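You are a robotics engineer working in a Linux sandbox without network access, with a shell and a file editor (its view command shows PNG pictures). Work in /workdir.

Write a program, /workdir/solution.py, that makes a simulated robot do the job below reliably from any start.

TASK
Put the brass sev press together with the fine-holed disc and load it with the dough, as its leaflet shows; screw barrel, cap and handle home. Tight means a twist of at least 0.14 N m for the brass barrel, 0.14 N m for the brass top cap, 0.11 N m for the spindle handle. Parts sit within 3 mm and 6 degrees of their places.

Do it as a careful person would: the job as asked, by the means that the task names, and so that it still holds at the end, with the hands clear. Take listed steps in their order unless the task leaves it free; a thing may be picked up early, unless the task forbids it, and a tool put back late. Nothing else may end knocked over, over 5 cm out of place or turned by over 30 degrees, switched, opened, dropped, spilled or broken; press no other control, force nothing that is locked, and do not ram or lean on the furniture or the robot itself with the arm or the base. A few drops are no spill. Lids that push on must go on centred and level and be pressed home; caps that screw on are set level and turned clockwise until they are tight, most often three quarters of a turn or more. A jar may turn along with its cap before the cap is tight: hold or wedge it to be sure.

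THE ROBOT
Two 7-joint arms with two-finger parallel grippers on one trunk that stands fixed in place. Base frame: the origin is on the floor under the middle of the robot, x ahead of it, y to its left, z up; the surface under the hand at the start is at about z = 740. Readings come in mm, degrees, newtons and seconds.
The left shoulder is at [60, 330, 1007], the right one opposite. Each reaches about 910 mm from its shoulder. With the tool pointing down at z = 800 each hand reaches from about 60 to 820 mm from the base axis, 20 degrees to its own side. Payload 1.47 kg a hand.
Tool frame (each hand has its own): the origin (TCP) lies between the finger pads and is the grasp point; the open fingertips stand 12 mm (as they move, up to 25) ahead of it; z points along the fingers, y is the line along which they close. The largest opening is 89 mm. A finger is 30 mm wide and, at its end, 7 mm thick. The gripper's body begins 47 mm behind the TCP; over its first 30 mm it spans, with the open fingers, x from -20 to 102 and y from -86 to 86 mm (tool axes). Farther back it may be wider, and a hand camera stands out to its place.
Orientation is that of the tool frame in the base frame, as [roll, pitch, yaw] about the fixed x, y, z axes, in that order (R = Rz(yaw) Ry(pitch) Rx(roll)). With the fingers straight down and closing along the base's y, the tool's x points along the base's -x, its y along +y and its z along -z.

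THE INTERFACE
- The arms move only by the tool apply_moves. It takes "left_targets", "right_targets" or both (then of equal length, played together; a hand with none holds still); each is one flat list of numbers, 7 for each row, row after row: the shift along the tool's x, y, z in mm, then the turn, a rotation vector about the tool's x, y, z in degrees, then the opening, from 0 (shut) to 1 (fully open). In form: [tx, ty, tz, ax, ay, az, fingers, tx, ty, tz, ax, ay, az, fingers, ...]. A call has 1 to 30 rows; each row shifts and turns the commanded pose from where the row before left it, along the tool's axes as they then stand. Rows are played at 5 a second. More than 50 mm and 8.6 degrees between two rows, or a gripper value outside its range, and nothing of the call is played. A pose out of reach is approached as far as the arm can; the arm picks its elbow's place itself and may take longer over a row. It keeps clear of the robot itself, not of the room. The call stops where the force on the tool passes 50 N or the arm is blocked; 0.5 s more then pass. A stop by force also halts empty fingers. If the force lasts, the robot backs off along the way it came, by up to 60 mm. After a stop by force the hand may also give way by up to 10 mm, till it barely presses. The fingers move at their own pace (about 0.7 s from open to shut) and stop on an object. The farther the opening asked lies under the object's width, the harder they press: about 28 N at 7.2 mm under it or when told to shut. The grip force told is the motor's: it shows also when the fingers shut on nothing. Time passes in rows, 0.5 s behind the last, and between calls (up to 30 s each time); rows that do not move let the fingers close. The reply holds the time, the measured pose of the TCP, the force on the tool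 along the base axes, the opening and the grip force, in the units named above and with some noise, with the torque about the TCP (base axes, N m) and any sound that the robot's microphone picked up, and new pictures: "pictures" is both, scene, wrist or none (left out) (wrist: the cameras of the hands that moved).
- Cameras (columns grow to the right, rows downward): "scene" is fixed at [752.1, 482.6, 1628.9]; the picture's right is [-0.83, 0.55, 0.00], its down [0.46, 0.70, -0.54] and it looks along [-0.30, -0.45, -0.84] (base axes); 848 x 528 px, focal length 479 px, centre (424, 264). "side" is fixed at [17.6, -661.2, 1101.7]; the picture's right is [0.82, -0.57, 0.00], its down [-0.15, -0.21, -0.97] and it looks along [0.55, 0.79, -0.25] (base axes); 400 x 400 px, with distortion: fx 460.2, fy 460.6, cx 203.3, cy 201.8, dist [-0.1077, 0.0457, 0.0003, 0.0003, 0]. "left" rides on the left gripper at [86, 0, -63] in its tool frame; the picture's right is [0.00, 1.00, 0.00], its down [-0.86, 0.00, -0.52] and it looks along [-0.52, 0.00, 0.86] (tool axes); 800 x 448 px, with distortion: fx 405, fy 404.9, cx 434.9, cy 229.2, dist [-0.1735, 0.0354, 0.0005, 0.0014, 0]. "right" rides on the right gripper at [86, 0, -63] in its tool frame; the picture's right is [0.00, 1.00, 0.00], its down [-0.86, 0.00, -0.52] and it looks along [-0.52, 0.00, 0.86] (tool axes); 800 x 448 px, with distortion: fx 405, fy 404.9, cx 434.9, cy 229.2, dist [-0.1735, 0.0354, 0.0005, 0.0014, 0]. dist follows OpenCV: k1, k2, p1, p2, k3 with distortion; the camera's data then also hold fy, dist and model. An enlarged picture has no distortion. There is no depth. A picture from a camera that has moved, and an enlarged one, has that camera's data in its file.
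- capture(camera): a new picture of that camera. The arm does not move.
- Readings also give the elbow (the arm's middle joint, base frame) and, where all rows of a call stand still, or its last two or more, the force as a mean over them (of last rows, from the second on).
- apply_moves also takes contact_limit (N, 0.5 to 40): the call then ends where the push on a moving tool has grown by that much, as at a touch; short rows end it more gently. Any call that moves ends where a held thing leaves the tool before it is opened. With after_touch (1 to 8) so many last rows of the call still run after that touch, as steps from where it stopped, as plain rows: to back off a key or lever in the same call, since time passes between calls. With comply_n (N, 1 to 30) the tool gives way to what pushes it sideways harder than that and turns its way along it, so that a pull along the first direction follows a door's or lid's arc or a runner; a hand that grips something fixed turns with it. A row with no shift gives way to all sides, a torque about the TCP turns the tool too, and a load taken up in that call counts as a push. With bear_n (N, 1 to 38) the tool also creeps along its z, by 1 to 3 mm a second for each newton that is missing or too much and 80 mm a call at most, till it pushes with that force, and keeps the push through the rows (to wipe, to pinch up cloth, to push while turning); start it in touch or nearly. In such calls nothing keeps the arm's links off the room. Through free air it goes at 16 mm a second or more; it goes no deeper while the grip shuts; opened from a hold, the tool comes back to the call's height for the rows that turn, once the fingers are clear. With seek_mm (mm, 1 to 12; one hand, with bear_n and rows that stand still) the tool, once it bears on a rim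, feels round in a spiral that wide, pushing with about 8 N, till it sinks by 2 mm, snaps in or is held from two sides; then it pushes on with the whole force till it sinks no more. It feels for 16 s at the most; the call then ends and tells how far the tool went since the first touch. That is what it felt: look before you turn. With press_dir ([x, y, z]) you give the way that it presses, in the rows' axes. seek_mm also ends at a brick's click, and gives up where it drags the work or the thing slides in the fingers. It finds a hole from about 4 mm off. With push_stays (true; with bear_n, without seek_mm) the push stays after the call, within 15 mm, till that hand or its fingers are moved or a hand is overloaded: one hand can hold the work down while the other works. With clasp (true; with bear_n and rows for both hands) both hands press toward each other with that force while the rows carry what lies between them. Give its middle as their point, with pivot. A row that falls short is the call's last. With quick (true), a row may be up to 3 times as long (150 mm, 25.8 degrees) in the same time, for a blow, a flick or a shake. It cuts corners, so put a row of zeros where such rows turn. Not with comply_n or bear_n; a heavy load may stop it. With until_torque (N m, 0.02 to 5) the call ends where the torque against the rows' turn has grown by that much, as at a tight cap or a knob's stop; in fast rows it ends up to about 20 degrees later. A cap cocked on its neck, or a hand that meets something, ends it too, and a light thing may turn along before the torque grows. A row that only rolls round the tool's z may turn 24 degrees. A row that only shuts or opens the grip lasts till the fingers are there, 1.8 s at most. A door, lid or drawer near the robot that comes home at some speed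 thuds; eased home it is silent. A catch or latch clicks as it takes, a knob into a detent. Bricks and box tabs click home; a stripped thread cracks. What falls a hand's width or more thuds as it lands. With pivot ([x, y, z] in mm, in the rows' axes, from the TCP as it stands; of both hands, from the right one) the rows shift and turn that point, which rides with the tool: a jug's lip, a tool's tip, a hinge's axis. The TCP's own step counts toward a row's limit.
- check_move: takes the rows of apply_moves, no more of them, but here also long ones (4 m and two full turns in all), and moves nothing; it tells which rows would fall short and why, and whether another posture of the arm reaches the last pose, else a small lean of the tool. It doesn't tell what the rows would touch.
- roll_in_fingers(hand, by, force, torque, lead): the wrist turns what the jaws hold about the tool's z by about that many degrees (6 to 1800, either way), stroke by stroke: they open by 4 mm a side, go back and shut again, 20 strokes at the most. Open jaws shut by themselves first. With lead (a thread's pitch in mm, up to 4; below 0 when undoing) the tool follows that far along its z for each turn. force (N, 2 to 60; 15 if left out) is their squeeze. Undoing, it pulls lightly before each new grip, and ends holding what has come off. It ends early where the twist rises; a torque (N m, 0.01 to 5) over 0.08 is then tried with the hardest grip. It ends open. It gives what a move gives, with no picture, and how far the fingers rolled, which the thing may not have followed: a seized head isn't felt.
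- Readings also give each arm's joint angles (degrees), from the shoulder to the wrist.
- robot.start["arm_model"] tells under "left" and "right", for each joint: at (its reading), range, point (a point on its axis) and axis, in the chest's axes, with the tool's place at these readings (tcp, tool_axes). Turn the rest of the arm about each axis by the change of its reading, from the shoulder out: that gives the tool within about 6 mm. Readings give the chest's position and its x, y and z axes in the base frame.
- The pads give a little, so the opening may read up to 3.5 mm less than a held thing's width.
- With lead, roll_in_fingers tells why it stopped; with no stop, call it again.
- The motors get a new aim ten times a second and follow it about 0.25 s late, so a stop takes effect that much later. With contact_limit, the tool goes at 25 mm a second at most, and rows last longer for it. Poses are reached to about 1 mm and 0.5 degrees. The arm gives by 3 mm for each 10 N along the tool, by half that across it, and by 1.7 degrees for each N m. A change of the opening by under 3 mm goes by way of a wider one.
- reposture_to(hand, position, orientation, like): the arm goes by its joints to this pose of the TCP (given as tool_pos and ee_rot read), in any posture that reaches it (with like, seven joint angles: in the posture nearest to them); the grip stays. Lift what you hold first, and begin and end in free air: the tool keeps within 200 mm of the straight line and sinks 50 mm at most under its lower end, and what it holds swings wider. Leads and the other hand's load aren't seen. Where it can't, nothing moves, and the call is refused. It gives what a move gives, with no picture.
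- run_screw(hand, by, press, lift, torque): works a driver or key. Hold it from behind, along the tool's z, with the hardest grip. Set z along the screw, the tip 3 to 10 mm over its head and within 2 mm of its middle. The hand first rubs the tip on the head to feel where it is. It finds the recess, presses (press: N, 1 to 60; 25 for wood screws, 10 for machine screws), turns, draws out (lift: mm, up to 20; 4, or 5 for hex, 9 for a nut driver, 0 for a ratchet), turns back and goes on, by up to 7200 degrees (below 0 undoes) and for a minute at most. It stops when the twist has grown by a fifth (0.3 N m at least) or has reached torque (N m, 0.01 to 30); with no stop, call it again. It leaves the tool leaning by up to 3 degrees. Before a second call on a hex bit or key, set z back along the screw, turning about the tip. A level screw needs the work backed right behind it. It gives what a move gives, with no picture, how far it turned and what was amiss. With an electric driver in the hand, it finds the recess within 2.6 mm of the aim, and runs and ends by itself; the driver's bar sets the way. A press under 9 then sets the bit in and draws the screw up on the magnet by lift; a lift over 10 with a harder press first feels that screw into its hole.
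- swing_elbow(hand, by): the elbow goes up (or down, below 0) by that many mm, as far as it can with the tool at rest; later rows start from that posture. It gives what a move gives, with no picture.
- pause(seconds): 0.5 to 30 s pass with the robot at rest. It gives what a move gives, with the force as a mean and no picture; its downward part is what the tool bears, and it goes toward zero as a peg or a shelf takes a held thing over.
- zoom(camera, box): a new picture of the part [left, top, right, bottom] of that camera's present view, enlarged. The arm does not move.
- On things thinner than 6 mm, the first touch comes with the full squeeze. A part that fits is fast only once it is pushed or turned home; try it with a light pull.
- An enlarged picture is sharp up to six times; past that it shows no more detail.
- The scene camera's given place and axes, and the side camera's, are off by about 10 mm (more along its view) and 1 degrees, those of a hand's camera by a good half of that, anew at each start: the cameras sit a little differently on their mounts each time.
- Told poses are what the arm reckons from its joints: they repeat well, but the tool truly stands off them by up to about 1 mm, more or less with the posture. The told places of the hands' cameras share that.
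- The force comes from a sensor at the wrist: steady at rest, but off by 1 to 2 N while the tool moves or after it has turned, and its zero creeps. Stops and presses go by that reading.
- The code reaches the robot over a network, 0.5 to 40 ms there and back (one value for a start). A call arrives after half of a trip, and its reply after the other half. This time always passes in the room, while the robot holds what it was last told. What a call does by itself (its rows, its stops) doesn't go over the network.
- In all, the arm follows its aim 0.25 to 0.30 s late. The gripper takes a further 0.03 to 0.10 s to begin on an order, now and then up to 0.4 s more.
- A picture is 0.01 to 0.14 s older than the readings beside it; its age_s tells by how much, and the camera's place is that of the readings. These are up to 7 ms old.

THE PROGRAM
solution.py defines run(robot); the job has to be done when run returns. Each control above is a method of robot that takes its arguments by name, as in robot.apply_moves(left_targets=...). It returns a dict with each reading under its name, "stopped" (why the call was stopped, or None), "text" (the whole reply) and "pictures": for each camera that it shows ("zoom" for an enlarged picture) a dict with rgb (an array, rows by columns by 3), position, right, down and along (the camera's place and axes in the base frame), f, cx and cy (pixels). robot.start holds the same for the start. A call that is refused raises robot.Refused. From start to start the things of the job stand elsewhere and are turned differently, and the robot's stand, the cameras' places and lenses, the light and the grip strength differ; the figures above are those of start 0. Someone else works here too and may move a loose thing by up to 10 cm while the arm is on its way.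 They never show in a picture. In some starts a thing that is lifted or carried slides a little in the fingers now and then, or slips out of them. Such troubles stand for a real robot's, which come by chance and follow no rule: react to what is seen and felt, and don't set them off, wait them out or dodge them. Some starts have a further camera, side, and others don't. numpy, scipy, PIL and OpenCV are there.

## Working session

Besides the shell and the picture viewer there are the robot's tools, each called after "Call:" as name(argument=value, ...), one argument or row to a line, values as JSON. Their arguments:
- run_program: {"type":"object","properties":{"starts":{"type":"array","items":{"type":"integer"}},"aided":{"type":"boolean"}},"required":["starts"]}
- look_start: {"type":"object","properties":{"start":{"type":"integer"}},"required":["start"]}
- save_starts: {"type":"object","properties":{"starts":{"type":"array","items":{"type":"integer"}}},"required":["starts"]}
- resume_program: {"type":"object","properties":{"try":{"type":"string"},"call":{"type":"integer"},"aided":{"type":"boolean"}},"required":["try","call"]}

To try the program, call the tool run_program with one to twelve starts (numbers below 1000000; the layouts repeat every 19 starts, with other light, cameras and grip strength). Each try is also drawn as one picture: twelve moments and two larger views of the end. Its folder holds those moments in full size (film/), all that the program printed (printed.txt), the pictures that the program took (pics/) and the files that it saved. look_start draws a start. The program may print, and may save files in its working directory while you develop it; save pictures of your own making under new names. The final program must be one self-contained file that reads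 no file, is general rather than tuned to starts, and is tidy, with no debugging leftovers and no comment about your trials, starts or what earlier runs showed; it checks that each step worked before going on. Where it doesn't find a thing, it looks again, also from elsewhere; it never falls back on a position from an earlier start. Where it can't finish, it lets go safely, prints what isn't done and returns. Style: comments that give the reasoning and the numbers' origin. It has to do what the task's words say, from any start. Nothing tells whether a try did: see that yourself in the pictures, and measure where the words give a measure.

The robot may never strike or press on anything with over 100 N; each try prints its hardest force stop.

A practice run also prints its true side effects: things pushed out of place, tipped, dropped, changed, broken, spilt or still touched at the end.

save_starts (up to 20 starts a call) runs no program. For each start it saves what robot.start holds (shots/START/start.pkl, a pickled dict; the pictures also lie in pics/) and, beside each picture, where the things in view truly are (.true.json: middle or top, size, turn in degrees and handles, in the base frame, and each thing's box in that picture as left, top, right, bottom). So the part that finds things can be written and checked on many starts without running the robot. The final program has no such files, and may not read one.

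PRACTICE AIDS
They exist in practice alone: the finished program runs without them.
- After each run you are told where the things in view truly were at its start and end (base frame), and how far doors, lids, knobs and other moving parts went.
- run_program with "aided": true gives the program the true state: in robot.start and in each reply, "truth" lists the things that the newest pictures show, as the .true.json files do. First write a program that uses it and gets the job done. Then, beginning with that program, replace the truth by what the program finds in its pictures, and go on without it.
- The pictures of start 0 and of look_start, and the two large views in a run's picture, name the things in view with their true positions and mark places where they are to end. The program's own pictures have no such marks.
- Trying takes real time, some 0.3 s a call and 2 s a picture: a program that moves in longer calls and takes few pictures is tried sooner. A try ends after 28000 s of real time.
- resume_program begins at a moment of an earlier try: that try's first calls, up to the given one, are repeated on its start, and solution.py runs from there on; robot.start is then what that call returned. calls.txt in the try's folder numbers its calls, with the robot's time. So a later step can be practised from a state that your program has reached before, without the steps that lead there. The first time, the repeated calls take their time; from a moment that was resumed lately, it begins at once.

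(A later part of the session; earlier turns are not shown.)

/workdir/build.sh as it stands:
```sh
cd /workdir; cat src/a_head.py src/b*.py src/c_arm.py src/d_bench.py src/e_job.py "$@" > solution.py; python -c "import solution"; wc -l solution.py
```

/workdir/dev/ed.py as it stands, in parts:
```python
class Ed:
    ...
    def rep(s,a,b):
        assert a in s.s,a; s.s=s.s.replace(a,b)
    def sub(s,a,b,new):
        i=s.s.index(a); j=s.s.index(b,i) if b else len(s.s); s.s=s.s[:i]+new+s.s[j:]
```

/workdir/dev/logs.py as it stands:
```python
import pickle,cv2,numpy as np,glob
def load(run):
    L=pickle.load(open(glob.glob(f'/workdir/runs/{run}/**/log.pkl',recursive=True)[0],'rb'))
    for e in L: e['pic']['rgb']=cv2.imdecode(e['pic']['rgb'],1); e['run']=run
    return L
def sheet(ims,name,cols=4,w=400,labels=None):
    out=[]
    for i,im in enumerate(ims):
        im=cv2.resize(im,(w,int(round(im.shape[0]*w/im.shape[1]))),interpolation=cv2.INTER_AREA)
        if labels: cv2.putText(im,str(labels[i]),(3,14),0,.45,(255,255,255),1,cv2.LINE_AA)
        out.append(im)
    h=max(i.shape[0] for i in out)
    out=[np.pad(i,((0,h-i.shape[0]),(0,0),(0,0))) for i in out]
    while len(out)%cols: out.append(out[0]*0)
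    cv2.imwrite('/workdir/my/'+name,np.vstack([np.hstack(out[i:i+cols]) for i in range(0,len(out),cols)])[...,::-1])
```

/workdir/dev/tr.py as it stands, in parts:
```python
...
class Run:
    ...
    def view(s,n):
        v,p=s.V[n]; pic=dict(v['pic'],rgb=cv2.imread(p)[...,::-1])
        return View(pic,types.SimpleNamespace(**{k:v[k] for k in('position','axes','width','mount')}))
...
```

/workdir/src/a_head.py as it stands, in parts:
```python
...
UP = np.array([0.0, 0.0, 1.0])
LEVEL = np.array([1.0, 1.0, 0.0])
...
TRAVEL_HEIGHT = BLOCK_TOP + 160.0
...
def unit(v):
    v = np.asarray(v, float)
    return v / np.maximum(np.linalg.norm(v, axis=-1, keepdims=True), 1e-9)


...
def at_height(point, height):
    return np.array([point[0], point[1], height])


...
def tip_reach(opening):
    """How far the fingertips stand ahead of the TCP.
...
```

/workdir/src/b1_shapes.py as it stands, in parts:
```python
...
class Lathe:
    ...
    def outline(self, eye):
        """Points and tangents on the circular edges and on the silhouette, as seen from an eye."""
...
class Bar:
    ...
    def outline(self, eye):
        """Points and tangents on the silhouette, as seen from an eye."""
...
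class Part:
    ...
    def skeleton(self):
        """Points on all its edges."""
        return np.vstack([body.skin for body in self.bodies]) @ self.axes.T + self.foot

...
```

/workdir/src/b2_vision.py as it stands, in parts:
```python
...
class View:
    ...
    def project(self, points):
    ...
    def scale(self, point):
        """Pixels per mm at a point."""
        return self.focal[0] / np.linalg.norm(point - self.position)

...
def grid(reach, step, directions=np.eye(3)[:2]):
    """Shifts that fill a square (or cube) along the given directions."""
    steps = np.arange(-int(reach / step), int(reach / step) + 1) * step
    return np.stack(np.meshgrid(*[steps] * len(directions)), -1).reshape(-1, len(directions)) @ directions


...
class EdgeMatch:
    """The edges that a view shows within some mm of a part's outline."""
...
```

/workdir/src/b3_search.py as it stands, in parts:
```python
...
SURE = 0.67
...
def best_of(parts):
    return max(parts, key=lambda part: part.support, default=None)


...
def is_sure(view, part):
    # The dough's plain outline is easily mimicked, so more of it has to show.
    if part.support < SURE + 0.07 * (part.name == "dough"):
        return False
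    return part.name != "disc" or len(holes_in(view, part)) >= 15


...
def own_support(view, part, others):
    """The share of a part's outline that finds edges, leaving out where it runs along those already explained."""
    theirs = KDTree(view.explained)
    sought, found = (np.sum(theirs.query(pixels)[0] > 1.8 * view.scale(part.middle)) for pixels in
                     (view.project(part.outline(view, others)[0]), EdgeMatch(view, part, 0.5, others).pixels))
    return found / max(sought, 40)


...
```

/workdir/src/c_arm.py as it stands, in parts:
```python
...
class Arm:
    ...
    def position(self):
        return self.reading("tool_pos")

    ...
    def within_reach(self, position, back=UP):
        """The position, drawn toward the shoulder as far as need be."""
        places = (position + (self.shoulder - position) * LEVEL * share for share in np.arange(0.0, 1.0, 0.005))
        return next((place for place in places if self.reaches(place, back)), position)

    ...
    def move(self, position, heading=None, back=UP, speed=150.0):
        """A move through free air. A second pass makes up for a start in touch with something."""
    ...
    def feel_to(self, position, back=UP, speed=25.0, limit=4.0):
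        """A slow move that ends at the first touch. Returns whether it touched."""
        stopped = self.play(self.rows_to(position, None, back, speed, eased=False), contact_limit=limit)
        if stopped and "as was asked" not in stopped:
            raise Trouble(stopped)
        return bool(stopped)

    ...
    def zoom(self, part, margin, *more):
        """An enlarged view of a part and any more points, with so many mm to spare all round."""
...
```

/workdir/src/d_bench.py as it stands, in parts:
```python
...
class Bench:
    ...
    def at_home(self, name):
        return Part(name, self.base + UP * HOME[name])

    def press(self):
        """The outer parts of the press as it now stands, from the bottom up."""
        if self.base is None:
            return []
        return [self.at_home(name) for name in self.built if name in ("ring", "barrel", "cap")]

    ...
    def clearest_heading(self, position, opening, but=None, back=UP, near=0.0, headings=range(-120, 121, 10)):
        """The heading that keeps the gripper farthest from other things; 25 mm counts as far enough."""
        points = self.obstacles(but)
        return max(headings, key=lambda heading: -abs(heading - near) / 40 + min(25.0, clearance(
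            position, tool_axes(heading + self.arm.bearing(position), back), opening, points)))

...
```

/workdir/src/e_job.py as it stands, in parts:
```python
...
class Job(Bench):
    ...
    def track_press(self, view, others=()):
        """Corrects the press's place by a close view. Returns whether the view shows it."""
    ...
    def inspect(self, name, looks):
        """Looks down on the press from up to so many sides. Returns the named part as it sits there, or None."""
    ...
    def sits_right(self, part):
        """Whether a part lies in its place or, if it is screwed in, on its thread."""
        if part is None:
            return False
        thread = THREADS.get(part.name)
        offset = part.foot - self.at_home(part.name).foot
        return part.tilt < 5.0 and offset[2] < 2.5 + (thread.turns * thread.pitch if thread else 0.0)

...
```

```bash
cd /workdir && cat src/c_arm.py src/d_bench.py
```

```text
# ----------------------------------------------------------------------------
# Moving
# ----------------------------------------------------------------------------

class Rig:
    """The robot together with its newest readings."""

    def __init__(self, robot):
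        self.robot = robot
        self.readings = robot.start

    def call(self, control, **arguments):
        try:
            reply = getattr(self.robot, control)(**arguments)
        except self.robot.Refused as refusal:
            raise Trouble(f"{control} was refused: {refusal}") from refusal
        if "left_tool_pos" in reply:
            self.readings = reply
        return reply


class Arm:
    """One arm, driven by poses in the base frame.

    Its "heading" is the azimuth of the hand camera, counted from the line that
    runs from the shoulder to the hand. With the tool pointing down this is close
    to the angle of joint 7, so turning from one heading to another never runs
    that joint into its end.
    """

    def __init__(self, rig, side):
        start = rig.robot.start
        model = start["arm_model"][side]
        self.rig = rig
        self.side = side
        self.sign = 1.0 if side == "left" else -1.0
        self.shoulder = np.array(start["chest position"]) + np.array(model["point"][0]) @ start["chest axes"]
        self.wrist_sign = -np.sign(np.dot(model["axis"][6], model["tool_axes"][2]))
        self.opening = FULL_OPENING     # as last asked for
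        self.bearing_down = False
        self.mount = np.zeros(6)        # how the camera sits off its told place: mm, degrees
        self.height_error = 0.0         # how much too high its told poses are
        self.first_view = View(start["pictures"][side], self)

    def reading(self, name):
        return np.array(self.rig.readings[f"{self.side}_{name}"], float)

    @property
    def position(self):
        return self.reading("tool_pos")

    @property
    def axes(self):
        return Rotation.from_euler("xyz", self.reading("ee_rot"), degrees=True).as_matrix()

    @property
    def back(self):
        """The direction from the fingertips to the wrist."""
        return -self.axes[:, 2]

    @property
    def width(self):
        return float(self.reading("grip_width"))

    @property
    def wrist(self):
        """Joint 7, counted anticlockwise as seen from above."""
        return float(self.wrist_sign * self.reading("joint angles")[6])

    @property
    def heading(self):
        camera = azimuth(swing(self.back, UP) @ self.axes[:, 0])
        return self.wrist + wrap(camera - self.bearing(self.position) - self.wrist)

    def bearing(self, position):
        return azimuth(position - self.shoulder)

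    def heading_toward(self, camera_azimuth, position):
        """The heading that has the camera toward an azimuth; the elbow lends the wrist 15 degrees outward."""
        return wrap(camera_azimuth - self.bearing(position) - 15.0 * self.sign) + 15.0 * self.sign

    def row(self, shift=(0, 0, 0), turn=(0, 0, 0)):
        return [*shift, *turn, self.opening / FULL_OPENING]

    def targets(self, rows):
        return {f"{self.side}_targets": np.ravel(rows).tolist()}

    def play(self, rows, **options):
        """Plays rows, 30 to a call. Returns why they were stopped, or None."""
        for first in range(0, len(rows), 30):
            stopped = self.rig.call("apply_moves", **self.targets(rows[first:first + 30]), **options)["stopped"]
            if stopped:
                return stopped
        return None

    def rows_to(self, position, heading=None, back=UP, speed=150.0, eased=True, count=None):
        """Rows along the straight line to a pose. Without a heading the tool keeps its yaw."""
        here, axes = self.position, self.axes
        start, start_lean, start_yaw = here, swing_vector(UP, self.back), self.heading + self.bearing(here)
        turn = 0.0 if heading is None else heading + self.bearing(position) - start_yaw
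        lean = swing_vector(UP, back) - start_lean
        # Five rows a second; easing makes the middle ones 1.5 times the mean, so
        # 5.5 degrees a row stays under the limit of 8.6.
        needed = int(max(np.linalg.norm(position - here) / (speed / 5), (abs(turn) + np.linalg.norm(lean)) / 5.5)) + 1
        rows = []
        for share in np.linspace(0.0, 1.0, (count or needed) + 1)[1:]:
            if eased:
                share = share * share * (3 - 2 * share)
            point = start + share * (position - start)
            turned = rotation(start_lean + share * lean) @ tool_axes(start_yaw + share * turn)
            rows.append(self.row(axes.T @ (point - here),
                                 Rotation.from_matrix(axes.T @ turned).as_rotvec(degrees=True)))
            here, axes = point, turned
        return rows

    def stretch(self, position, back=UP):
        """How far the two long links have to span for a pose.

        By the arm's model the wrist lies 247 mm behind the TCP and 76 mm beside the tool's axis.
        """
        out = position + back * 247.0 - self.shoulder
        along = out @ back
        return float(np.hypot(along, np.linalg.norm(out - back * along) - 76.0))

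    def reaches(self, position, back=UP):
        """Whether a pose is within the long links' span, which by the arm's model is up to 649 mm."""
        return 170.0 < self.stretch(position, back) < 645.0

    def within_reach(self, position, back=UP):
        """The position, drawn toward the shoulder as far as need be."""
        places = (position + (self.shoulder - position) * LEVEL * share for share in np.arange(0.0, 1.0, 0.005))
        return next((place for place in places if self.reaches(place, back)), position)

    def can_go(self, position, heading, back, onward):
        """Whether the trunk and the joints' ends let the hand get to a pose, and from there on to another place."""
        axes = tool_axes(heading + self.bearing(position), back)
        rows = self.rows_to(position, heading, back, count=20) + [self.row((onward - position) @ axes / 4)] * 4
        return "every row is in reach" in self.rig.call("check_move", **self.targets(rows))["text"]

    def move(self, position, heading=None, back=UP, speed=150.0):
        """A move through free air. A second pass makes up for a start in touch with something."""
        for _ in range(2):
            stopped = self.play(self.rows_to(position, heading, back, speed))
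            if stopped:
                raise Trouble(stopped)
            if np.linalg.norm(self.position - position) < 2.0:
                return
        if np.linalg.norm(self.position - position) > 5.0:
            raise Trouble(f"the {self.side} hand fell short of {np.round(position)}")

    def feel_to(self, position, back=UP, speed=25.0, limit=4.0):
        """A slow move that ends at the first touch. Returns whether it touched."""
        stopped = self.play(self.rows_to(position, None, back, speed, eased=False), contact_limit=limit)
        if stopped and "as was asked" not in stopped:
            raise Trouble(stopped)
        return bool(stopped)

    def settle_at(self, position, back=UP, within=0.6):
        """Arrives within so many mm sideways.

        The joints stick and slip, so each arrival is some 0.4 mm off and a tiny step
        does nothing. Each correction therefore rides on a hop of 3 mm.
        """
        self.feel_to(position, back)
        for _ in range(5):
            error = (position - self.position) * LEVEL
            if np.linalg.norm(error) < within:
                break
            stopped = self.play([self.row(self.axes.T @ step) for step in (0.7 * error + 3 * UP, -3 * UP)])
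            if stopped:
                raise Trouble(stopped)

    def unwind(self):
        """Turns joints 1 and 3 back; with the upper arm upright they wind up against each other, move by move."""
        joints = self.reading("joint angles")
        if abs(joints[2]) > 30.0:
            lean = joints[1] * np.cos(np.radians(joints[2]))
            like = [self.bearing(self.position), lean, 0.0, joints[3], 0.0, joints[5], self.wrist_sign * self.heading]
            # The tool may sink by 50 mm meanwhile. If it is refused, the present posture will do for now.
            with suppress(Trouble):
                self.rise(TRAVEL_HEIGHT + 60.0)
                self.rig.call("reposture_to", hand=self.side, position=self.position.tolist(),
                              orientation=self.reading("ee_rot").tolist(), like=np.array(like).tolist())

    def rise(self, height):
        """Up until the TCP is at least that high."""
        if self.position[2] < height - 2.0:
            self.move(self.within_reach(at_height(self.position, height), self.back), back=self.back, speed=100.0)

    def grip(self, opening):
        self.opening = float(np.clip(opening, 0.0, FULL_OPENING))
        self.play([self.row()] * 2)

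    def holds(self, width):
        """Whether the fingers have stopped on a thing that wide; the pads give up to 3.5 mm."""
        return self.width > self.opening + 1.5 and -3.5 < self.width - width < 2.5

    def roll(self, clockwise):
        """Turns the hand quickly about its own axis, in free air."""
        count = int(abs(clockwise) / 22.0) + 1
        stopped = self.play([self.row(turn=(0, 0, clockwise / count))] * count + [self.row()])
        if stopped:
            raise Trouble(stopped)

    def bear(self, rows, force, **options):
        """Plays rows while pushing straight down with a force. The push stays afterwards.

        Under load the arm gives way mostly by pivoting at the shoulder. Its aim has
        to creep along that arc, or the push would also shove the work outward.
        """
        out = self.position - self.shoulder
        arc = unit(level_direction(azimuth(out)) * out[2] - UP * np.hypot(out[0], out[1]))
        self.bearing_down = True
        return self.play(rows, bear_n=force, press_dir=(self.axes.T @ arc).tolist(), push_stays=True, **options)

    def ease(self):
        """Takes a lasting push back; opened under it, the hand would plunge."""
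        if self.bearing_down:
            self.bear([self.row()] * 6, 1.5)
            self.bearing_down = False

    def twist(self, centre, clockwise, force, step=8.4, **options):
        """Turns about the vertical through a point while bearing down. Returns whether the torque ended it."""
        if not self.bearing_down:
            self.bear([self.row()] * 4, force)
        count = int(clockwise / step) + 1
        turn = self.axes.T @ -UP * clockwise / count
        # Gives way to the sideways force, by the stated 0.15 mm a newton, lest the work be dragged.
        give = self.axes.T @ (0.15 * self.reading("force") * LEVEL)
        pivot = self.axes.T @ ((centre - self.position) * LEVEL)
        rows = [self.row(give, turn)] + [self.row(turn=turn)] * (count - 1)
        stopped = self.bear(rows, force, pivot=pivot.tolist(), **options)
        if stopped and "torque grew" not in stopped:
            raise Trouble(stopped)
        return bool(stopped)

    def look(self):
        return View(self.rig.call("capture", camera=self.side)["pictures"][self.side], self)

    def zoom(self, part, margin, *more):
        """An enlarged view of a part and any more points, with so many mm to spare all round."""
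        # The camera rides on the tool, so the start's view serves to place the box.
        camera = self.first_view
        camera.set_mount(self.mount)
        points = (np.vstack([part.skeleton(), *more]) - self.position) @ self.axes
        points = points @ camera.tool[1].T + camera.tool[0]
        pixels, spare = camera.project(points), margin * camera.scale(points.mean(0))
        box = np.clip([pixels.min(0) - spare, pixels.max(0) + spare], 0, camera.rgb.shape[1::-1]).astype(int)
        if np.any(box[1] - box[0] < 16):
            return self.look()
        return View(self.rig.call("zoom", camera=self.side, box=box.ravel().tolist())["pictures"]["zoom"], self)


def gripper_boxes(opening):
    """Opposite corners, in the tool's frame, of boxes round one half of the gripper."""
    return np.array([((-15, opening / 2, -20), (15, opening / 2 + 14, tip_reach(opening))),     # finger
                     ((-20, -50, -50), (20, opening / 2 + 42, -18)),                           # its links
                     ((-22, -50, -80), (22, 86, -47)),                                         # body
                     ((-50, -50, -300), (50, 55, -80)),                                        # wrist
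                     ((0, -50, -300), (104, 30, -45)),                                         # camera
                     ((-120, -50, -300), (120, 120, -200))])                                   # forearm's end


def clearance(position, axes, opening, points):
    """How far the gripper, at a pose and on its way there along its z, stays from some points."""
    local = (points - position) @ axes
    local[:, 1] = np.abs(local[:, 1])
    boxes = gripper_boxes(opening)
    beyond = np.maximum(boxes[:, :1] - local, local - boxes[:, 1:])
    return float(np.min(np.linalg.norm(np.maximum(beyond, 0), axis=2) + np.minimum(beyond.max(2), 0)))


# ----------------------------------------------------------------------------
# Knowing where things are
# ----------------------------------------------------------------------------

STEPS = ("disc", "barrel", "dough", "piston", "cap", "handle")

# The height of each part's foot over the ring's foot in the finished press.
HOME = {"ring": 0.0, "disc": 8.0, "barrel": 10.8, "dough": 9.5, "piston": 69.3, "cap": 94.0, "handle": 99.0}

# The tilts at which a part can come to rest: on the board's edge or the block's, on its side, upside down.
FALLEN_TILTS = {"disc": (0, 15, 30), "barrel": (15, 75, 90, 105, 180), "dough": (20, 75, 90), "handle": (75, 88, 100),
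                "piston": (20, 40, 90, 110, 130, 150, 180), "cap": (15, 30, 90, 155, 180)}


class Bench:
    """The two arms and what they have found out about the table."""

    def __init__(self, robot):
        self.rig = Rig(robot)
        self.arms = [Arm(self.rig, "right"), Arm(self.rig, "left")]
        self.arm = None         # the arm at work; the other one is parked
        self.board = Board()
        self.loose = {}         # the parts that lie about, by name
        self.others = []        # the spare discs and the handle's stand
        self.base = None        # the foot of the ring
        self.block = None       # where it stood at first, on its block
        self.built = ["ring"]
        self.in_hand = None     # the part that the working hand holds, in the tool's frame
        for picture in robot.start["pictures"].values():
            self.board.add(View(picture))

    def at_home(self, name):
        return Part(name, self.base + UP * HOME[name])

    def press(self):
        """The outer parts of the press as it now stands, from the bottom up."""
        if self.base is None:
            return []
        return [self.at_home(name) for name in self.built if name in ("ring", "barrel", "cap")]

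    def things(self, but=None):
        """All that is known to stand on the table, but for the named loose part or the "press"."""
        loose = [part for name, part in self.loose.items() if name != but]
        return loose + self.others + (self.press() if but != "press" else [])

    def around(self, part):
        """The things that may hide some of a part from a camera."""
        things = [thing for thing in self.things()
                  if thing.name != part.name and np.linalg.norm(thing.middle - part.middle) < 130.0]
        if part.name == "ring" and "disc" in self.built:
            things.append(Part("disc", part.at(HOME["disc"])))
        return things

    def obstacles(self, but=None, block=False):
        """Points on all the things, on the leaflet that leans back from just beyond the board, and on the block."""
        far = self.board.middle + level_direction(0) * (self.board.extent(level_direction(0)) + 25.0)
        if but in self.loose:
            far[0] = max(far[0], self.loose[but].middle[0] + 20.0)
        leaflet = far + leaning(0, 36) * 330.0 + grid(330.0, 15.0, np.array([leaning(0, 36), level_direction(90)]))
        points = [leaflet[leaflet[:, 2] < SURVEY_HEIGHT]] + [part.skeleton()[::2] for part in self.things(but)]
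        if block:
            points.append(self.board.block_top(self.block, 120.0))
        return np.vstack(points)

    def clearest_heading(self, position, opening, but=None, back=UP, near=0.0, headings=range(-120, 121, 10)):
        """The heading that keeps the gripper farthest from other things; 25 mm counts as far enough."""
        points = self.obstacles(but)
        return max(headings, key=lambda heading: -abs(heading - near) / 40 + min(25.0, clearance(
            position, tool_axes(heading + self.arm.bearing(position), back), opening, points)))

    def nearest_arm(self, point):
        return min(self.arms, key=lambda arm: np.linalg.norm(point - arm.shoulder))

    def park(self, arm):
        """Takes an arm out of the other one's way, to the front of its own shoulder."""
        arm.rise(TRAVEL_HEIGHT)
        place = arm.shoulder + [300.0, arm.sign * 40.0 + 0.6 * self.board.middle[1], 0.0]
        arm.move(at_height(place, SURVEY_HEIGHT), arm.sign * 90)
        arm.unwind()

    def use(self, arm):
        if arm is not self.arm:
            other = self.arms[arm is self.arms[0]]
            self.park(other)
            self.arm = arm
            if self.base is not None:
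                self.base[2] += arm.height_error - other.height_error

    def viewpoints(self, arm):
        """Places and headings from which an arm sees its half of the board; the first two cover all of it."""
        end = self.board.extent(level_direction(90))
        for ahead, aside, camera in ((0, 90, 90), (0, end - 30, 90), (130, end - 110, 0), (130, 50, 0),
                                     (-30, end - 130, -90), (-30, 0, -90)):
            place = arm.within_reach(at_height(self.board.middle + [ahead, arm.sign * aside, 0], SURVEY_HEIGHT))
            yield place, np.clip(wrap(arm.sign * camera - arm.bearing(place)), -120, 120)

    def view_from(self, arm, place, heading):
        self.use(arm)
        arm.rise(TRAVEL_HEIGHT)
        if self.in_hand is None:
            arm.opening = FULL_OPENING
        arm.move(place, heading)
        arm.unwind()
        view = arm.look()
        self.board.add(view)
        return view

    def confirm(self, guess, reach, lean=0.0):
        """Looks closely at a supposed part. Returns its pose, or None if it isn't there."""
        view = self.arm.zoom(guess, reach + 6.0)
        part = recognise(view, guess, reach, lean, self.around(guess))
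        return part if is_sure(view, part) else None

    def find_press(self):
        """Finds the ring, or the press so far as it is built, anywhere on the board."""
        name = [name for name in self.built if name in ("ring", "barrel", "cap")][-1]
        level = BLOCK_TOP + HOME[name]
        self.base = None
        for viewpoint in self.viewpoints(self.arm):
            view = self.view_from(self.arm, *viewpoint)
            spots = spots_in(view, self.board, Part(name, UP * level).middle[2], 0.0)
            for guess in best_guesses(view, name, level, spots, [np.eye(3)]):
                part = self.confirm(guess, 16.0)
                if part:
                    ground = min(BLOCK_TOP, BOARD_TOP, key=lambda top: abs(top + HOME[name] - part.foot[2]))
                    self.base = at_height(part.foot, ground + self.arm.height_error)
                    if self.block is None:
                        self.block = at_height(self.base, BLOCK_TOP)
                    return
        raise Trouble(f"the {name} is nowhere to be seen")

    def calibrate(self):
        """Learns how the working hand's camera sits, and where the ring is.

        Turning the hand over the ring shows the camera's sideways error; views from
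        two heights and off the middle show its tilt; a touch gives the true height.
        """
        arm, matches = self.arm, []

        def sight():
            ring = self.at_home("ring")
            view = arm.zoom(ring, 22.0)
            seen = recognise(view, ring, 22.0)
            if seen.support > SURE:
                matches.append(EdgeMatch(view, seen, 0.6))
                mount, ring, misfit = fit_mount(matches, ring)
                if misfit > 1.0:
                    raise Trouble("the views of the ring don't agree")
                arm.mount, self.base = mount, ring.foot

        aside = level_direction(arm.bearing(self.base)) * -55.0
        arm.move(self.base + aside + UP * 190.0, arm.sign * 90)
        for turn in (90, 90, 0, -90, -90):
            sight()
            if turn:
                arm.roll(arm.sign * turn)
            else:
                arm.move(at_height(self.base, BLOCK_TOP + 110.0))
        sight()
        if len(matches) < 4:
            raise Trouble("the ring is hard to make out")

        # Opened to 52 mm, the fingertips come down on the ring's rim.
        touch = self.at_home("ring").top + UP * tip_reach(52.0)
        arm.opening = 52.0
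        arm.move(at_height(touch, BLOCK_TOP + 120.0), self.clearest_heading(touch, 52.0, "press", near=arm.heading))
        arm.feel_to(touch + UP * 4.0, limit=2.5)
        touched = arm.feel_to(touch - UP * 4.0, speed=5.0, limit=2.5)
        height = arm.position[2] - tip_reach(arm.width) - self.at_home("ring").height
        if not touched or abs(height - self.base[2]) > 3.5:
            raise Trouble("the ring's rim wasn't felt where it was seen")
        arm.height_error += height - self.base[2]
        self.base[2] = height
        sight()

    def scan(self, view, names, fallen=False):
        """Notes those of the named parts that a wide view from the working hand shows."""
        def search(tilts, margin):
            guesses = []
            for name in tilts.keys() & set(names) - self.loose.keys():
                # The discs are laid out on pedestals about as high as the block.
                level = BLOCK_TOP if name == "disc" and not fallen else BOARD_TOP
                poses = attitudes(tilts[name], 12.0)
                middle = Part(name, UP, poses[len(poses) // 2]).rested(level).middle
                spots = spots_in(view, self.board, middle[2], margin, self.things())
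                guesses += best_guesses(view, name, level, spots, poses)
            for guess in ranked(guesses):
                self.note(guess)

        if fallen:
            search(FALLEN_TILTS, 150.0)
            return
        if "handle" in names and not self.stand():
            names = [*names, "stand"]
        # Upright first: what is found so needn't be sought in other poses.
        search(dict.fromkeys(("disc", "barrel", "dough", "piston", "cap", "stand"), [0]), 40.0)
        if "handle" in names and self.stand() and view.shows(self.stand().at(95.0)):
            self.note(Part("handle", self.stand().foot))
        search({"cap": [18], "piston": [25]}, 40.0)

    def note(self, guess):
        """Looks closely at a guess and, if it holds, remembers the part."""
        for thing in self.things():
            if thing.name == guess.name != "disc" or np.linalg.norm(guess.middle - thing.middle) < thing.radius:
                return
        view, others = self.arm.zoom(guess, 14.0), self.around(guess)
        part = recognise(view, guess, 16.0, 10.0, others)
        # With so many poses to try, a fallen part needs more to show for it.
        if part.support < SURE + 0.05 * (part.tilt > 40.0) or not TABLE_TOP - 10 < part.bottom < BLOCK_TOP + 15:
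            return
        # A pose that is mostly hidden behind a thing may merely borrow that thing's edges.
        if len(part.outline(view, others)[0]) < 0.6 * len(part.outline(view)[0]):
            return
        if part.name != "stand" and is_sure(view, part):
            self.loose[part.name] = part
        elif part.name == "stand" and abs(part.bottom - BOARD_TOP) < 8 or part.name == "disc" and is_steel(view, part):
            self.others.append(part)

    def stand(self):
        return next((thing for thing in self.others if thing.name == "stand"), None)

    def missing(self):
        return [name for name in STEPS if name not in self.built and name not in self.loose]

    def get_ready(self, arm):
        """Calibrates a hand and has it look over its half of the board."""
        self.use(arm)
        for attempt in range(4):
            try:
                if attempt or self.base is None:
                    self.find_press()
                    # An uncalibrated camera can't tell the block from the board; the touch can.
                    self.base[2] = (BOARD_TOP if attempt == 2 else BLOCK_TOP) + arm.height_error
                self.calibrate()
                break
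            except Trouble as trouble:
                print(f"Looking for the ring again: {trouble}.")
        else:
            raise Trouble("the foot ring could not be measured")
        for viewpoint in list(self.viewpoints(arm))[:2]:
            self.scan(self.view_from(arm, *viewpoint), self.missing())

    def search_for(self, name):
        """Looks for a part from where the hand is, and then from all the viewpoints."""
        def views():
            yield self.arm.look()
            arms = sorted(self.arms, key=lambda arm: arm is not self.arm)
            for some in (slice(2), slice(2, None)):
                for arm in arms:
                    for viewpoint in list(self.viewpoints(arm))[some]:
                        yield self.view_from(arm, *viewpoint)

        for view in views():
            if name == "disc":
                # Glare may have hidden the holes of a disc that was taken for a spare one.
                self.others = [thing for thing in self.others if thing.name != "disc"]
            self.scan(view, self.missing())
            if name not in self.loose:
                self.scan(view, [name], fallen=True)
            if name in self.loose:
                return
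        raise Trouble(f"the {name} is nowhere to be seen")
```

```bash
cd /workdir && cat dev/drop2.py dev/trace.py dev/t20.py dev/mkresume.py sum.sh dev/ed.py; sed -n 1,80p dev/tr.py; ls
```

```text
# ---- development only: lets each part fall once over the press ----
_DROP={}
_carry=Job.carry
def _dropping(self,foot):
    name=self.in_hand.name; arm=self.arm
    if not _DROP:
        rng=np.random.default_rng(int(abs(self.block[0])*1000)%9973); _DROP.update({n:rng.uniform(size=3) for n in DROPS}); _DROP['x']=0
    if name in _DROP:
        u=_DROP.pop(name); off=level_direction(u[0]*360)*(u[1]*4 if u[2]<.6 else u[1]*25)
        _carry(self,foot+off)
        arm.grip(arm.width+14); self.in_hand=None
        raise Trouble('test drop %.1f mm off'%np.linalg.norm(off))
    _carry(self,foot)
Job.carry=_dropping
DROPS=STEPS


# ---- development tracing (not part of the final program) ----
import pickle as _pk, time as _time, traceback as _tb, builtins as _bi
_T=[]; _TR={}; _N=[0]; _J=[None]; _V=[]
_KEY=dict(disc='fine',handle='spindle')
def _f(x):
    if isinstance(x,Part): return '%s%s t%.0f s%.2f%s'%(x.name,_f(x.foot),x.tilt,x.support,_err(x))
    if isinstance(x,np.ndarray): return '['+','.join('%.1f'%v for v in x.ravel())+']'
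    if isinstance(x,float): return '%.2f'%x
    if isinstance(x,(list,tuple)): return '('+' '.join(map(_f,x))+')'
    if isinstance(x,(View,Arm)): return ''
    return str(x)
def _err(p):
    t=[t for k,t in _TR.items() if _KEY.get(p.name,p.name) in k]
    return ' e'+_f(p.middle-t[0]['centre']) if t else ''
def _log(*a): _log2(*a); open('trace.txt','a').write(_T[-1]+'\n')
def _log2(*a): _T.append('%d %.0fs '%(_N[0],_J[0].rig.readings['clock'] if _J[0] else 0)+' '.join(map(_f,a)))
def print(*a): _log('>>',*a)
_call=Rig.call
def _c(self,control,**k):
    _N[0]+=1
    try: r=_call(self,control,**k)
    except Trouble as t: _log('>> REFUSED',str(t)[:150]); raise
    if control=='reposture_to': _log('reposture',r[k['hand']+'_joint angles'],np.array(r[k['hand']+'_tool_pos'])-k['position'],r['stopped'])
    for t in r.get('truth',[]): _TR[t['name']]=t
    if r.get('pictures') and _J[0] and _J[0].arm:
        a=_J[0].arm; _V.append(dict(n=_N[0],position=a.position,axes=a.axes,width=a.width,mount=a.mount.copy(),pic={k:v for k,v in list(r['pictures'].values())[0].items() if k!='rgb'}))
    if 'sound' in r.get('text','') or r.get('sound'): _log('SOUND',r.get('sound') or [l for l in r['text'].split('\n') if 'sound' in l])
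    return r
Rig.call=_c
_S={}
def _state(j): return dict(loose={k:(p.foot,p.axes) for k,p in j.loose.items()},others=[(p.name,p.foot) for p in j.others],base=j.base,block=j.block,blue=j.board.blue.copy(),bare=j.board.bare.copy(),built=list(j.built),mounts=[a.mount for a in j.arms],arm=j.arms.index(j.arm),board=(j.board.middle,j.board.sides,j.board.half_size),opening=j.arm.opening,in_hand=j.in_hand and (j.in_hand.name,j.in_hand.foot,j.in_hand.axes))
def _wrap(cls,name,show=None,save=False):
    fn=getattr(cls,name)
    def w(self,*a,**k):
        if isinstance(self,Job): _J[0]=self
        if save: _S[_N[0]]=_state(self); _log('--',name,*a)
        r=fn(self,*a,**k)
        if show: _log(name,*show(self,r,*a))
        return r
    setattr(cls,name,w)
_R=[]
_rec=recognise
def recognise(view,guess,reach,lean=0.0,others=()):
    p=_rec(view,guess,reach,lean,others); _R.append((_N[0],(guess.name,guess.foot,guess.axes),reach,lean,[(o.name,o.foot,o.axes) for o in others],(p.name,p.foot,p.axes)))
    _log('  rec',p); return p
_wrap(Job,'build')
_wrap(Job,'calibrate',lambda s,r:(s.arm.side,s.arm.mount,s.at_home('ring')))
_wrap(Job,'get_ready',lambda s,r,a:(['%s:%.2f'%(k,p.support) for k,p in s.loose.items()],[o.name for o in s.others]))
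for _n in('install','bring_to_press','screw_home','pick_fallen','put_down','search_for'):
    if hasattr(Job,_n): _wrap(Job,_n,save=True)
_wrap(Job,'close_on',lambda s,r,*p:(s.arm.side,s.arm.width,s.in_hand.foot,'w%.0f'%s.arm.wrist))
_wrap(Job,'measure_fit',lambda s,r:(r,s.in_hand.foot,s.at_home('ring')))
_wrap(Job,'lower_into',lambda s,r,m,d:(r,s.arm.position,d))
_wrap(Job,'inspect',lambda s,r,n:(r,))
_wrap(Arm,'twist',lambda s,r,*a:(r,s.position,'w%.0f'%s.wrist,s.reading('force'),float(s.reading('moment')[2])))
for _n in('move',): _wrap(Arm,_n,lambda s,r,*a:(s.side[0],s.position.round(),'lean%.0f h%.0f'%(angle_between(s.back,UP),s.heading),'elbow%.0f'%s.reading('elbow')[2],str(s.reading('joint angles').round().astype(int).tolist())))
_run=run
def run(robot):
    t0=_time.process_time()
    try: _run(robot)
    except Exception: _log('>> CRASH',_tb.format_exc()[-900:])
    _log('>> cpu %.0f'%(_time.process_time()-t0))
    open('trace.txt','w').write('\n'.join(_T)+'\n'); _pk.dump(dict(start={k:({c:dict(p,rgb=p['rgb'].shape) for c,p in v.items()} if k=='pictures' else v) for k,v in robot.start.items()},views=_V,states=_S,recs=_R),open('trace.pkl','wb'))
from tr import *
import re,time,sys
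for run in sys.argv[1:]:
    r=Run(run); L=open(r.dir+'/trace.txt').read().split('\n'); c={}
    for l in L:
        m=re.match(r'(\d+) \S+ inspect (.*)',l)
        if not m: continue
        n=int(m[1]); st=r.t['states'][max(k for k in r.t['states'] if k<n)]; name=STEPS[len(st['built'])-1]; c[name]=c.get(name,0)+1
        if c[name]>4: continue
        base=st['base']; v=r.view(n); t=time.time()
        q=find_in_press(v,Part(name,base+UP*HOME[name]),[Part(x,base+UP*HOME[x]) for x in st['built'] if x in('ring','barrel','cap')])
        print(run[9:],n,name,m[2][-42:],'->',q and '%s t%.0f %.2f'%((q.foot-base).round(1),q.tilt,q.support),'%.0fs'%(time.time()-t))
# python dev/mkresume.py RUN CALL -> dev/resume.py (restores the Job's knowledge at that call)
import sys,pickle,base64,zlib,glob,re
run,n=sys.argv[1],int(sys.argv[2]); d=glob.glob('/workdir/runs/'+run)[0]; t=pickle.load(open(d+'/trace.pkl','rb'))
start=t.get('start')
if start is None:
    start=pickle.load(open('/workdir/shots/%s/start.pkl'%re.search(r'start(\d+)',d)[1],'rb')); start['pictures']={c:dict(p,rgb=p['rgb'].shape) for c,p in start['pictures'].items()}
k=max(k for k in t['states'] if k<=n); print('state of call',k)
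blob=base64.b64encode(zlib.compress(pickle.dumps((start,t['states'][k],n)))).decode()
open('/workdir/dev/resume.py','w').write('''

# ---- development only: resume ----
import base64 as _b64, zlib as _zl
_start,_st,_N[0]=_pk.loads(_zl.decompress(_b64.b64decode("%s")))
class _Proxy:
    def __init__(s,r):
        s._r=r; s.start={**_start,'pictures':{c:dict(p,rgb=np.zeros(p['rgb'],np.uint8)) for c,p in _start['pictures'].items()}}
    def __getattr__(s,k): return getattr(s._r,k)
def _restore(j):
    _J[0]=j; j.arm=j.arms[_st['arm']]; j.rig.call('pause',seconds=0.5)
    j.loose={k:Part(k,*v) for k,v in _st['loose'].items()}; j.others=[Part(*o) for o in _st['others']]
    j.base,j.block,j.built=_st['base'],_st.get('block',_st['base']),_st['built']
    for a,m in zip(j.arms,_st['mounts']): a.mount=m
    j.board.middle,j.board.sides,j.board.half_size=_st['board']; j.board.blue,j.board.bare=_st['blue'],_st['bare']
    j.arm.opening=_st['opening']; j.in_hand=_st['in_hand'] and Part(*_st['in_hand'])
def _go(j):
    for name in STEPS:
        if name not in j.built:
            j.install(name)
            if name==_LAST: break
_LAST=%r
def _build(j): _restore(j); _go(j)
Job.build=_build
_run2=run
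def run(robot): _run2(_Proxy(robot))
'''%(blob,sys.argv[3] if len(sys.argv)>3 else 'handle'))
for d in /workdir/runs/$1_*; do echo == $(basename $d); grep -E ">>|get_ready${2:+|$2}" -A0 --no-group-separator $d/trace.txt | cut -c1-${3:-150}; grep -A14 CRASH $d/trace.txt; done
class Ed:
    def __init__(s,f): s.f='/workdir/src/%s.py'%f; s.s=open(s.f).read()
    def __enter__(s): return s
    def __exit__(s,t,*a):
        if t is None: open(s.f,'w').write(s.s)
    def rep(s,a,b):
        assert a in s.s,a; s.s=s.s.replace(a,b)
    def sub(s,a,b,new):
        i=s.s.index(a); j=s.s.index(b,i) if b else len(s.s); s.s=s.s[:i]+new+s.s[j:]
# helpers to reload the views of a traced run
import types,json,os
from logs import *
for f in sorted(glob.glob('/workdir/src/[a-e]*.py')): exec(open(f).read())
np.set_printoptions(precision=2,suppress=True,linewidth=170)
class Run:
    def __init__(s,name):
        s.dir=glob.glob('/workdir/runs/'+name)[0]; s.t=pickle.load(open(s.dir+'/trace.pkl','rb'))
        s.pics=sorted([p for p in glob.glob(s.dir+'/pics/*.png') if not os.path.basename(p).startswith('000')],key=lambda p:int(os.path.basename(p).split('_')[0]))
        s.V={v['n']:(v,p) for v,p in zip(s.t['views'],s.pics[len(s.pics)-len(s.t['views']):])}
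    def view(s,n):
        v,p=s.V[n]; pic=dict(v['pic'],rgb=cv2.imread(p)[...,::-1])
        return View(pic,types.SimpleNamespace(**{k:v[k] for k in('position','axes','width','mount')}))
    def recs(s,n): return [(Part(*g),r,l,[Part(*x) for x in o],Part(*p)) for m,g,r,l,o,p in s.t['recs'] if m==n]
def draw(v,parts,up=1):
    im=cv2.resize(v.rgb,None,fx=up,fy=up,interpolation=cv2.INTER_CUBIC)
    for p,c in zip(parts,[(255,0,255),(0,255,0),(0,255,255),(255,0,0)]*9):
        pts,_=p.outline(v,[q for q in parts if q is not p]); uv=(v.project(pts)+.5)*up-.5
        for u in uv: cv2.circle(im,tuple(np.round(u*16).astype(int)),24,c,-1,cv2.LINE_AA,4)
    return im
def show(items,name='s.png',cols=3,w=400):
    ims=[];lab=[]
    for run,n in items:
        r=Run(run); v=r.view(n); R=r.recs(n); ims.append(draw(v,[R[0][4]] if R else [])); lab.append('%s %d'%(run,n))
    sheet(ims,name,cols,w,lab)
def draw_support(v,p,others=(),up=2):
    im=cv2.resize(v.rgb,None,fx=up,fy=up,interpolation=cv2.INTER_CUBIC)
    m=EdgeMatch(v,p,0.5,others)
    for pts,c in ((p.outline(v,others)[0],(255,0,0)),(m.local@p.axes.T+p.foot,(0,255,0))):
        uv=(v.project(pts)+.5)*up-.5
        if c[0]: U=uv
        for u in uv: cv2.circle(im,tuple(np.round(u*16).astype(int)),40,c,-1,cv2.LINE_AA,4)
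    c=(U.min(0)+U.max(0))/2; h=np.ptp(U,axis=0).max()*.56
    return cv2.getRectSubPix(im,(int(2*h),int(2*h)),tuple(c))
build.sh
dev
end.sh
mont.py
my
pics
pr.sh
runs
shots
show_truth.py
solution.py
src
start0
sum.sh
```

```bash
cd /workdir/dev && cp -r ../src /tmp/src_before30 && cat > e30.py <<'EOF'
from ed import Ed
with Ed('b3_search') as e:
    e.sub('def own_support','def find_in_press','''def own_evidence(view, part, others):
    """How many more of a part's outline points find an edge than a sure fit needs, not counting explained edges."""
    theirs = KDTree(view.explained)
    sought, found = (np.sum(theirs.query(pixels)[0] > 1.8 * view.scale(part.middle)) for pixels in
                     (view.project(part.outline(view, others)[0]), EdgeMatch(view, part, 0.5, others).pixels))
    return found - SURE * max(sought, 40)


''')
    e.rep('''    return best_of(part for part in parts if is_sure(view, part) and own_support(view, part, press) > SURE)
''','''    evidence = {part: own_evidence(view, part, press) for part in parts if is_sure(view, part)}
    return max((part for part in evidence if evidence[part] > 0), key=evidence.get, default=None)
''')
with Ed('e_job') as e:
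    e.rep('''# A fallen part is taken across its waist: how far from its foot that may be, its width
# there, and how far the hand may then lean before its wrist would meet the table.
''','''# A part that is tilted farther than the hand can lean with it counts as fallen. It is
# taken across its waist: how far from its foot that may be, its width there, and how
# far the hand may then lean before its wrist would meet the table.
FALLEN = 50.0
''')
    e.rep('part.tilt < 40.0','part.tilt < FALLEN'); e.rep('part.tilt > 40.0','part.tilt > FALLEN')
    e.rep('hover = arm.within_reach(at_height(position, max(TRAVEL_HEIGHT, position[2] + 50.0)), back)',
          'hover = arm.within_reach(at_height(position + back * 40.0, max(TRAVEL_HEIGHT, position[2] + 50.0)), back)')
    e.rep('arm.move(arm.position + arm.back * 50.0, back=arm.back)','arm.feel_to(arm.position + arm.back * 50.0, arm.back)')
    e.rep('''    def inspect(self, name, looks):
        """Looks down on the press from up to so many sides. Returns the named part as it sits there, or None."""
        arm, home = self.arm, self.at_home(name)
        place = self.press()[-1].top + UP * (115.0 if name in ("barrel", "handle") else 70.0)
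''','''    def inspect(self, name):
        """Looks down on the press from up to three sides. Returns the named part as it sits there, or None."""
        arm, home, mouth = self.arm, self.at_home(name), self.press()[-1].top
        place = mouth + UP * max(70.0, home.height + 25.0)
''')
    e.rep('for _ in range(looks):','for look in range(3):')
    e.rep('''            view = arm.zoom(self.press()[-1], 12.0, home.skeleton())
''','''            view = arm.zoom(self.press()[-1], 12.0, mouth + UP * home.height * 0.8 + grid(30.0, 30.0))
''')
    e.rep('for look in range(3):','for _ in range(3):')
    e.rep('self.inspect(name, looks=1)','self.inspect(name)'); e.rep('self.inspect(name, looks=3)','self.inspect(name)')
    e.rep('''    def regrip(self, name):''','''    def nudge(self, part):
        """Pushes the raised edge of a flat part across the press's mouth with the shut fingertips, to drop it in."""
        arm, mouth = self.arm, self.press()[-1].top
        outward = unit((part.middle - mouth) * LEVEL)
        # Beside the press the tips may hang below its rim; then they pass just over it.
        path = [mouth + outward * out + UP * (tip_reach(0.0) + up) for out, up in ((62, -3), (42, -3), (42, 1), (-5, 1))]
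        arm.opening = 0.0
        arm.move(at_height(path[0], arm.position[2]), self.clearest_heading(path[0], 0.0, part.name, near=arm.heading))
        for place in path:
            if arm.feel_to(place, speed=15.0):
                break
        self.track_press(arm.zoom(self.press()[-1], 12.0))

    def regrip(self, name):''')
    e.rep('''        if part:
            self.loose[name] = part
''','''        # The fingers can't get round the disc there, nor round a piston that has tipped over in the barrel.
        for _ in range(2):
            if part and not self.sits_right(part) and (name == "disc" or name == "piston" and part.tilt > FALLEN):
                self.nudge(part)
                part = self.inspect(name)
        if part:
            self.loose[name] = part
''')
EOF
python e30.py && python t20.py 029_start109 029_start110 029_start111 029_start112 029_start113 029_start102 2>&1 | cut -c1-130 | tail -50
```

```text
109 77 disc None -> [ 1.9  7.9 17.7] t32 1.00 1s
109 158 disc None -> None 1s
109 232 disc 68.0,17.7,781.6] t16 s1.00 e[2.1,0.6,-0.7] -> [ 2.3  7.4 17.6] t17 1.00 1s
109 249 disc 66.7,18.0,781.2] t14 s1.00 e[0.6,0.9,-1.1] -> [ 1.1  8.  16.5] t16 1.00 1s
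110 77 disc None -> [19.6 14.4 40.2] t9 0.73 2s
110 154 disc 8,-23.0,781.0] t18 s1.00 e[-0.3,-1.8,-1.2] -> [-0.1 -7.  16.7] t18 1.00 1s
110 170 disc None -> None 1s
110 188 disc None -> None 2s
111 79 disc 597.3,48.5,772.4] t0 s0.00 e[-0.7,0.5,0.1] -> [0. 0. 8.] t0 0.00 0s
111 88 barrel None -> None 1s
111 108 barrel None -> None 1s
111 159 barrel None -> None 1s
111 236 dough None -> None 2s
111 444 dough None -> [ 6.2  8.7 98. ] t46 0.89 4s
111 632 dough None -> None 4s
111 859 dough None -> None 4s
112 77 disc 457.7,178.6,772.5] t0 s0.00 e[0.7,0.6,0.2] -> [0. 0. 8.] t0 0.00 0s
112 96 barrel .8,175.2,777.1] t0 s0.71 e[-2.2,-1.0,-2.0] -> [-1.9 -3.4 12.6] t0 0.71 0s
112 172 dough 35.8,142.6,773.9] t0 s0.94 e[0.6,0.5,-0.1] -> [ 0.3 -2.3  9.4] t0 0.94 0s
112 189 piston None -> [ 13.8  18.8 105.6] t0 0.93 5s
112 226 piston None -> [ 13.6  18.9 105.4] t0 0.95 6s
112 262 piston None -> [ 13.6  18.9 105.4] t0 0.93 6s
112 298 piston None -> [ 13.4  18.9 105.2] t0 0.95 5s
113 91 disc None -> None 2s
113 142 disc 63.3,47.0,783.0] t17 s1.00 e[-1.5,0.1,0.7] -> [-7.3  7.  18. ] t17 1.00 1s
113 162 disc 3.2,46.3,782.9] t16 s1.00 e[-1.7,-0.8,0.6] -> [-7.1  6.3 18.9] t15 1.00 1s
113 176 disc .0,46.8,781.9] t15 s0.99 e[-1.9,-0.4,-0.3] -> [-7.3  6.5 18.4] t15 1.00 1s
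102 94 disc 460.6,4.9,772.2] t0 s0.00 e[-0.4,0.9,-0.1] -> [0. 0. 8.] t0 0.00 0s
102 109 barrel None -> None 1s
102 180 barrel None -> None 1s
102 253 barrel None -> None 1s
102 325 barrel None -> None 1s
```

```bash
cd /workdir && grep -nE "^(6[0-9]|7[0-9]) " runs/029_start109/trace.txt | cut -c1-120 | tail -8; python dev/mkresume.py 029_start109 73 disc && sed -i 's/def _go(j):/def _go(j):\n    _si=Job.set_in; Job.set_in=lambda s,n,retry: _si(s,n,True)/' dev/resume.py && sed -i 's/^def _go(j):$/def _go(j):\n    _si=Job.set_in; Job.set_in=lambda s,n,retry: _si(s,n,True)/' dev/mkresume.py && sh build.sh dev/trace.py dev/resume.py
```

```text
55:73 112s >> Trouble with the disc: test drop 6.1 mm off.
56:75 115s move l [467.0,17.0,925.0] lean0 h-10 elbow1286 [36, 10, 2, 111, -1, 58, -10]
57:76 117s move l [466.0,10.0,923.0] lean0 h-10 elbow1284 [36, 12, 2, 110, 0, 59, -10]
58:77 117s   rec disc[465.0,18.8,765.7] t11 s0.94 e[-1.2,1.8,-16.6]
59:77 117s   rec disc[466.5,14.9,785.6] t19 s0.87 e[0.5,-2.4,3.3]
60:77 117s inspect None
61:77 117s -- search_for disc
62:79 117s   rec disc[378.7,161.0,761.3] t1 s1.00 e[-87.3,144.0,-21.0]
state of call 69
1810 solution.py
```

Call:
resume_program(
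  try="029_start109",
  call=73,
  aided=true,
)

```text
start 109: the program ran to its end; ended at 516 s after 208 calls; force stops 0; side effects: none; picture: runs/030_start109/film.png
truly, at the start (base frame, mm): brass foot ring middle [465.0, 11.0, 775.0], turned -76.0 degrees; fine-holed disc middle [423.0, 250.0, 763.0], turned -90.0 degrees; gram dough roll middle [574.0, -94.0, 780.0], turned -76.0 degrees; brass piston middle [284.0, -260.0, 762.0], turned 100.0 degrees; brass barrel middle [471.0, 124.0, 797.0], turned -16.0 degrees; brass top cap middle [329.0, 36.0, 763.0], turned -19.0 degrees; spindle handle middle [478.0, -260.0, 802.0], turned -90.0 degrees; slotted disc middle [379.0, 159.0, 763.0], turned -90.0 degrees; star disc middle [333.0, 249.0, 763.0], turned -90.0 degrees; blue board middle [405.0, -1.0, 760.0], turned -90.0 degrees; sev press leaflet middle [779.0, 110.0, 873.0], turned -87.0 degrees; saffron napkin middle [483.0, -512.0, 760.0], its own corners [[573.0, -437.0, 741.0], [464.0, -467.0, 741.0], [414.0, -500.0, 741.0], [534.0, -579.0, 744.0]], 23% lying open
truly, at the end (base frame, mm): brass foot ring middle [461.0, -1.0, 775.0], turned -73.0 degrees; fine-holed disc middle [461.0, -1.0, 773.0], turned -117.0 degrees; gram dough roll middle [574.0, -94.0, 780.0], turned -76.0 degrees; brass piston middle [284.0, -260.0, 762.0], turned 100.0 degrees; brass barrel middle [471.0, 124.0, 797.0], turned -16.0 degrees; brass top cap middle [329.0, 36.0, 763.0], turned -19.0 degrees; spindle handle middle [478.0, -260.0, 802.0], turned -90.0 degrees; star disc middle [333.0, 249.0, 763.0], turned -90.0 degrees; saffron napkin middle [483.0, -512.0, 760.0], its own corners [[573.0, -437.0, 741.0], [464.0, -467.0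, 741.0], [414.0, -500.0, 741.0], [534.0, -579.0, 744.0]], 23% lying open; slotted disc middle [379.0, 159.0, 763.0], turned -90.0 degrees
```

```bash
cd /workdir && grep -vE "  rec |move" runs/030_start109/trace.txt | cut -c1-130 | head -40; sed -n 74,100p runs/030_start109/calls.txt | cut -c1-200
```

```text
74 114s -- install disc
77 117s inspect disc[467.4,18.6,781.1] t30 s0.98 e[1.8,1.6,-1.2]
89 144s inspect disc[457.4,-31.6,794.9] t2 s0.91 e[4.4,-3.6,12.7]
96 159s inspect disc[461.2,-30.9,802.1] t51 s0.82 e[8.7,-2.6,19.5]
103 176s reposture (37.20 5.30 -0.50 107.70 -0.10 67.00 -49.70) [-0.1,0.4,0.1] None
105 180s -- search_for disc
124 211s >> Trouble with the disc: the hand touched something on its way down to the disc.
128 216s inspect disc[458.6,-30.4,797.9] t46 s0.84 e[5.1,-3.2,15.4]
135 232s inspect disc[459.0,-30.3,798.7] t46 s0.85 e[5.4,-3.0,16.2]
142 247s inspect disc[459.2,-29.7,799.7] t46 s0.85 e[5.7,-3.5,17.2]
154 274s >> Trouble with the disc: the disc isn't found again where it was seen.
160 281s inspect disc[464.3,-25.1,808.5] t4 s0.91 e[10.4,0.9,26.2]
167 298s inspect disc[458.3,-30.2,795.5] t3 s0.91 e[4.4,-4.2,13.3]
174 313s inspect disc[465.8,-28.5,808.5] t6 s0.86 e[11.9,-2.5,26.2]
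182 328s >> Trouble with the disc: the disc is no longer between the fingers.
186 333s inspect disc[454.8,-26.7,782.6] t36 s0.94 e[0.7,-1.1,0.2]
193 348s inspect disc[454.7,-24.9,785.3] t36 s0.98 e[0.6,0.6,3.0]
200 363s inspect disc[454.2,-26.0,783.8] t36 s0.98 e[0.1,-0.4,1.4]
215 384s >> Trouble with the disc: the fingers shut to 43 mm on the disc.
219 390s inspect disc[464.7,-10.6,801.6] t3 s0.94 e[6.7,-5.6,19.3]
227 406s inspect disc[464.4,-6.8,800.2] t2 s0.95 e[5.4,-3.8,18.0]
235 424s inspect disc[464.1,-3.4,797.6] t5 s0.96 e[5.1,-4.4,15.4]
244 440s >> Trouble with the disc: the fingers shut to 43 mm on the disc.
248 444s inspect disc[457.4,-1.7,791.0] t2 s0.99 e[-0.6,-1.6,9.7]
256 462s inspect disc[448.2,7.7,818.0] t46 s0.98 e[-13.2,5.0,36.5]
266 486s inspect disc[460.2,1.0,789.7] t1 s0.99 e[-0.8,2.0,17.4]
276 508s >> Trouble with the disc: the fingers shut to 43 mm on the disc.
278 511s >> Stopped: the disc could not be put in.
281 516s >> Not done: disc, barrel, dough, piston, cap, handle.
281 516s >> cpu 47
74 113.8 s pause
75 115.5 s apply_moves
76 116.9 s apply_moves
77 116.9 s zoom
78 121.0 s apply_moves
79 127.6 s apply_moves
80 130.0 s apply_moves
81 131.9 s apply_moves
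82 132.9 s apply_moves
83 136.7 s apply_moves
84 136.7 s zoom
85 138.6 s apply_moves
86 139.9 s apply_moves
87 139.9 s zoom
88 144.2 s apply_moves
89 144.2 s zoom
90 147.1 s apply_moves
91 153.7 s apply_moves
92 156.3 s apply_moves
93 156.3 s zoom
94 158.2 s apply_moves
95 159.4 s apply_moves
96 159.4 s zoom
97 165.0 s apply_moves
98 171.6 s apply_moves
99 173.0 s apply_moves
100 173.0 s zoom
```

```bash
cd /workdir/dev && python -c "
from tr import *
r=Run('030_start109')
ns=[77,84,87,89,96,186,219,248,266]
sheet([r.view(n).rgb for n in ns],'s.png',3,400,[str(n) for n in ns])
"
```

```text
(no output)
```

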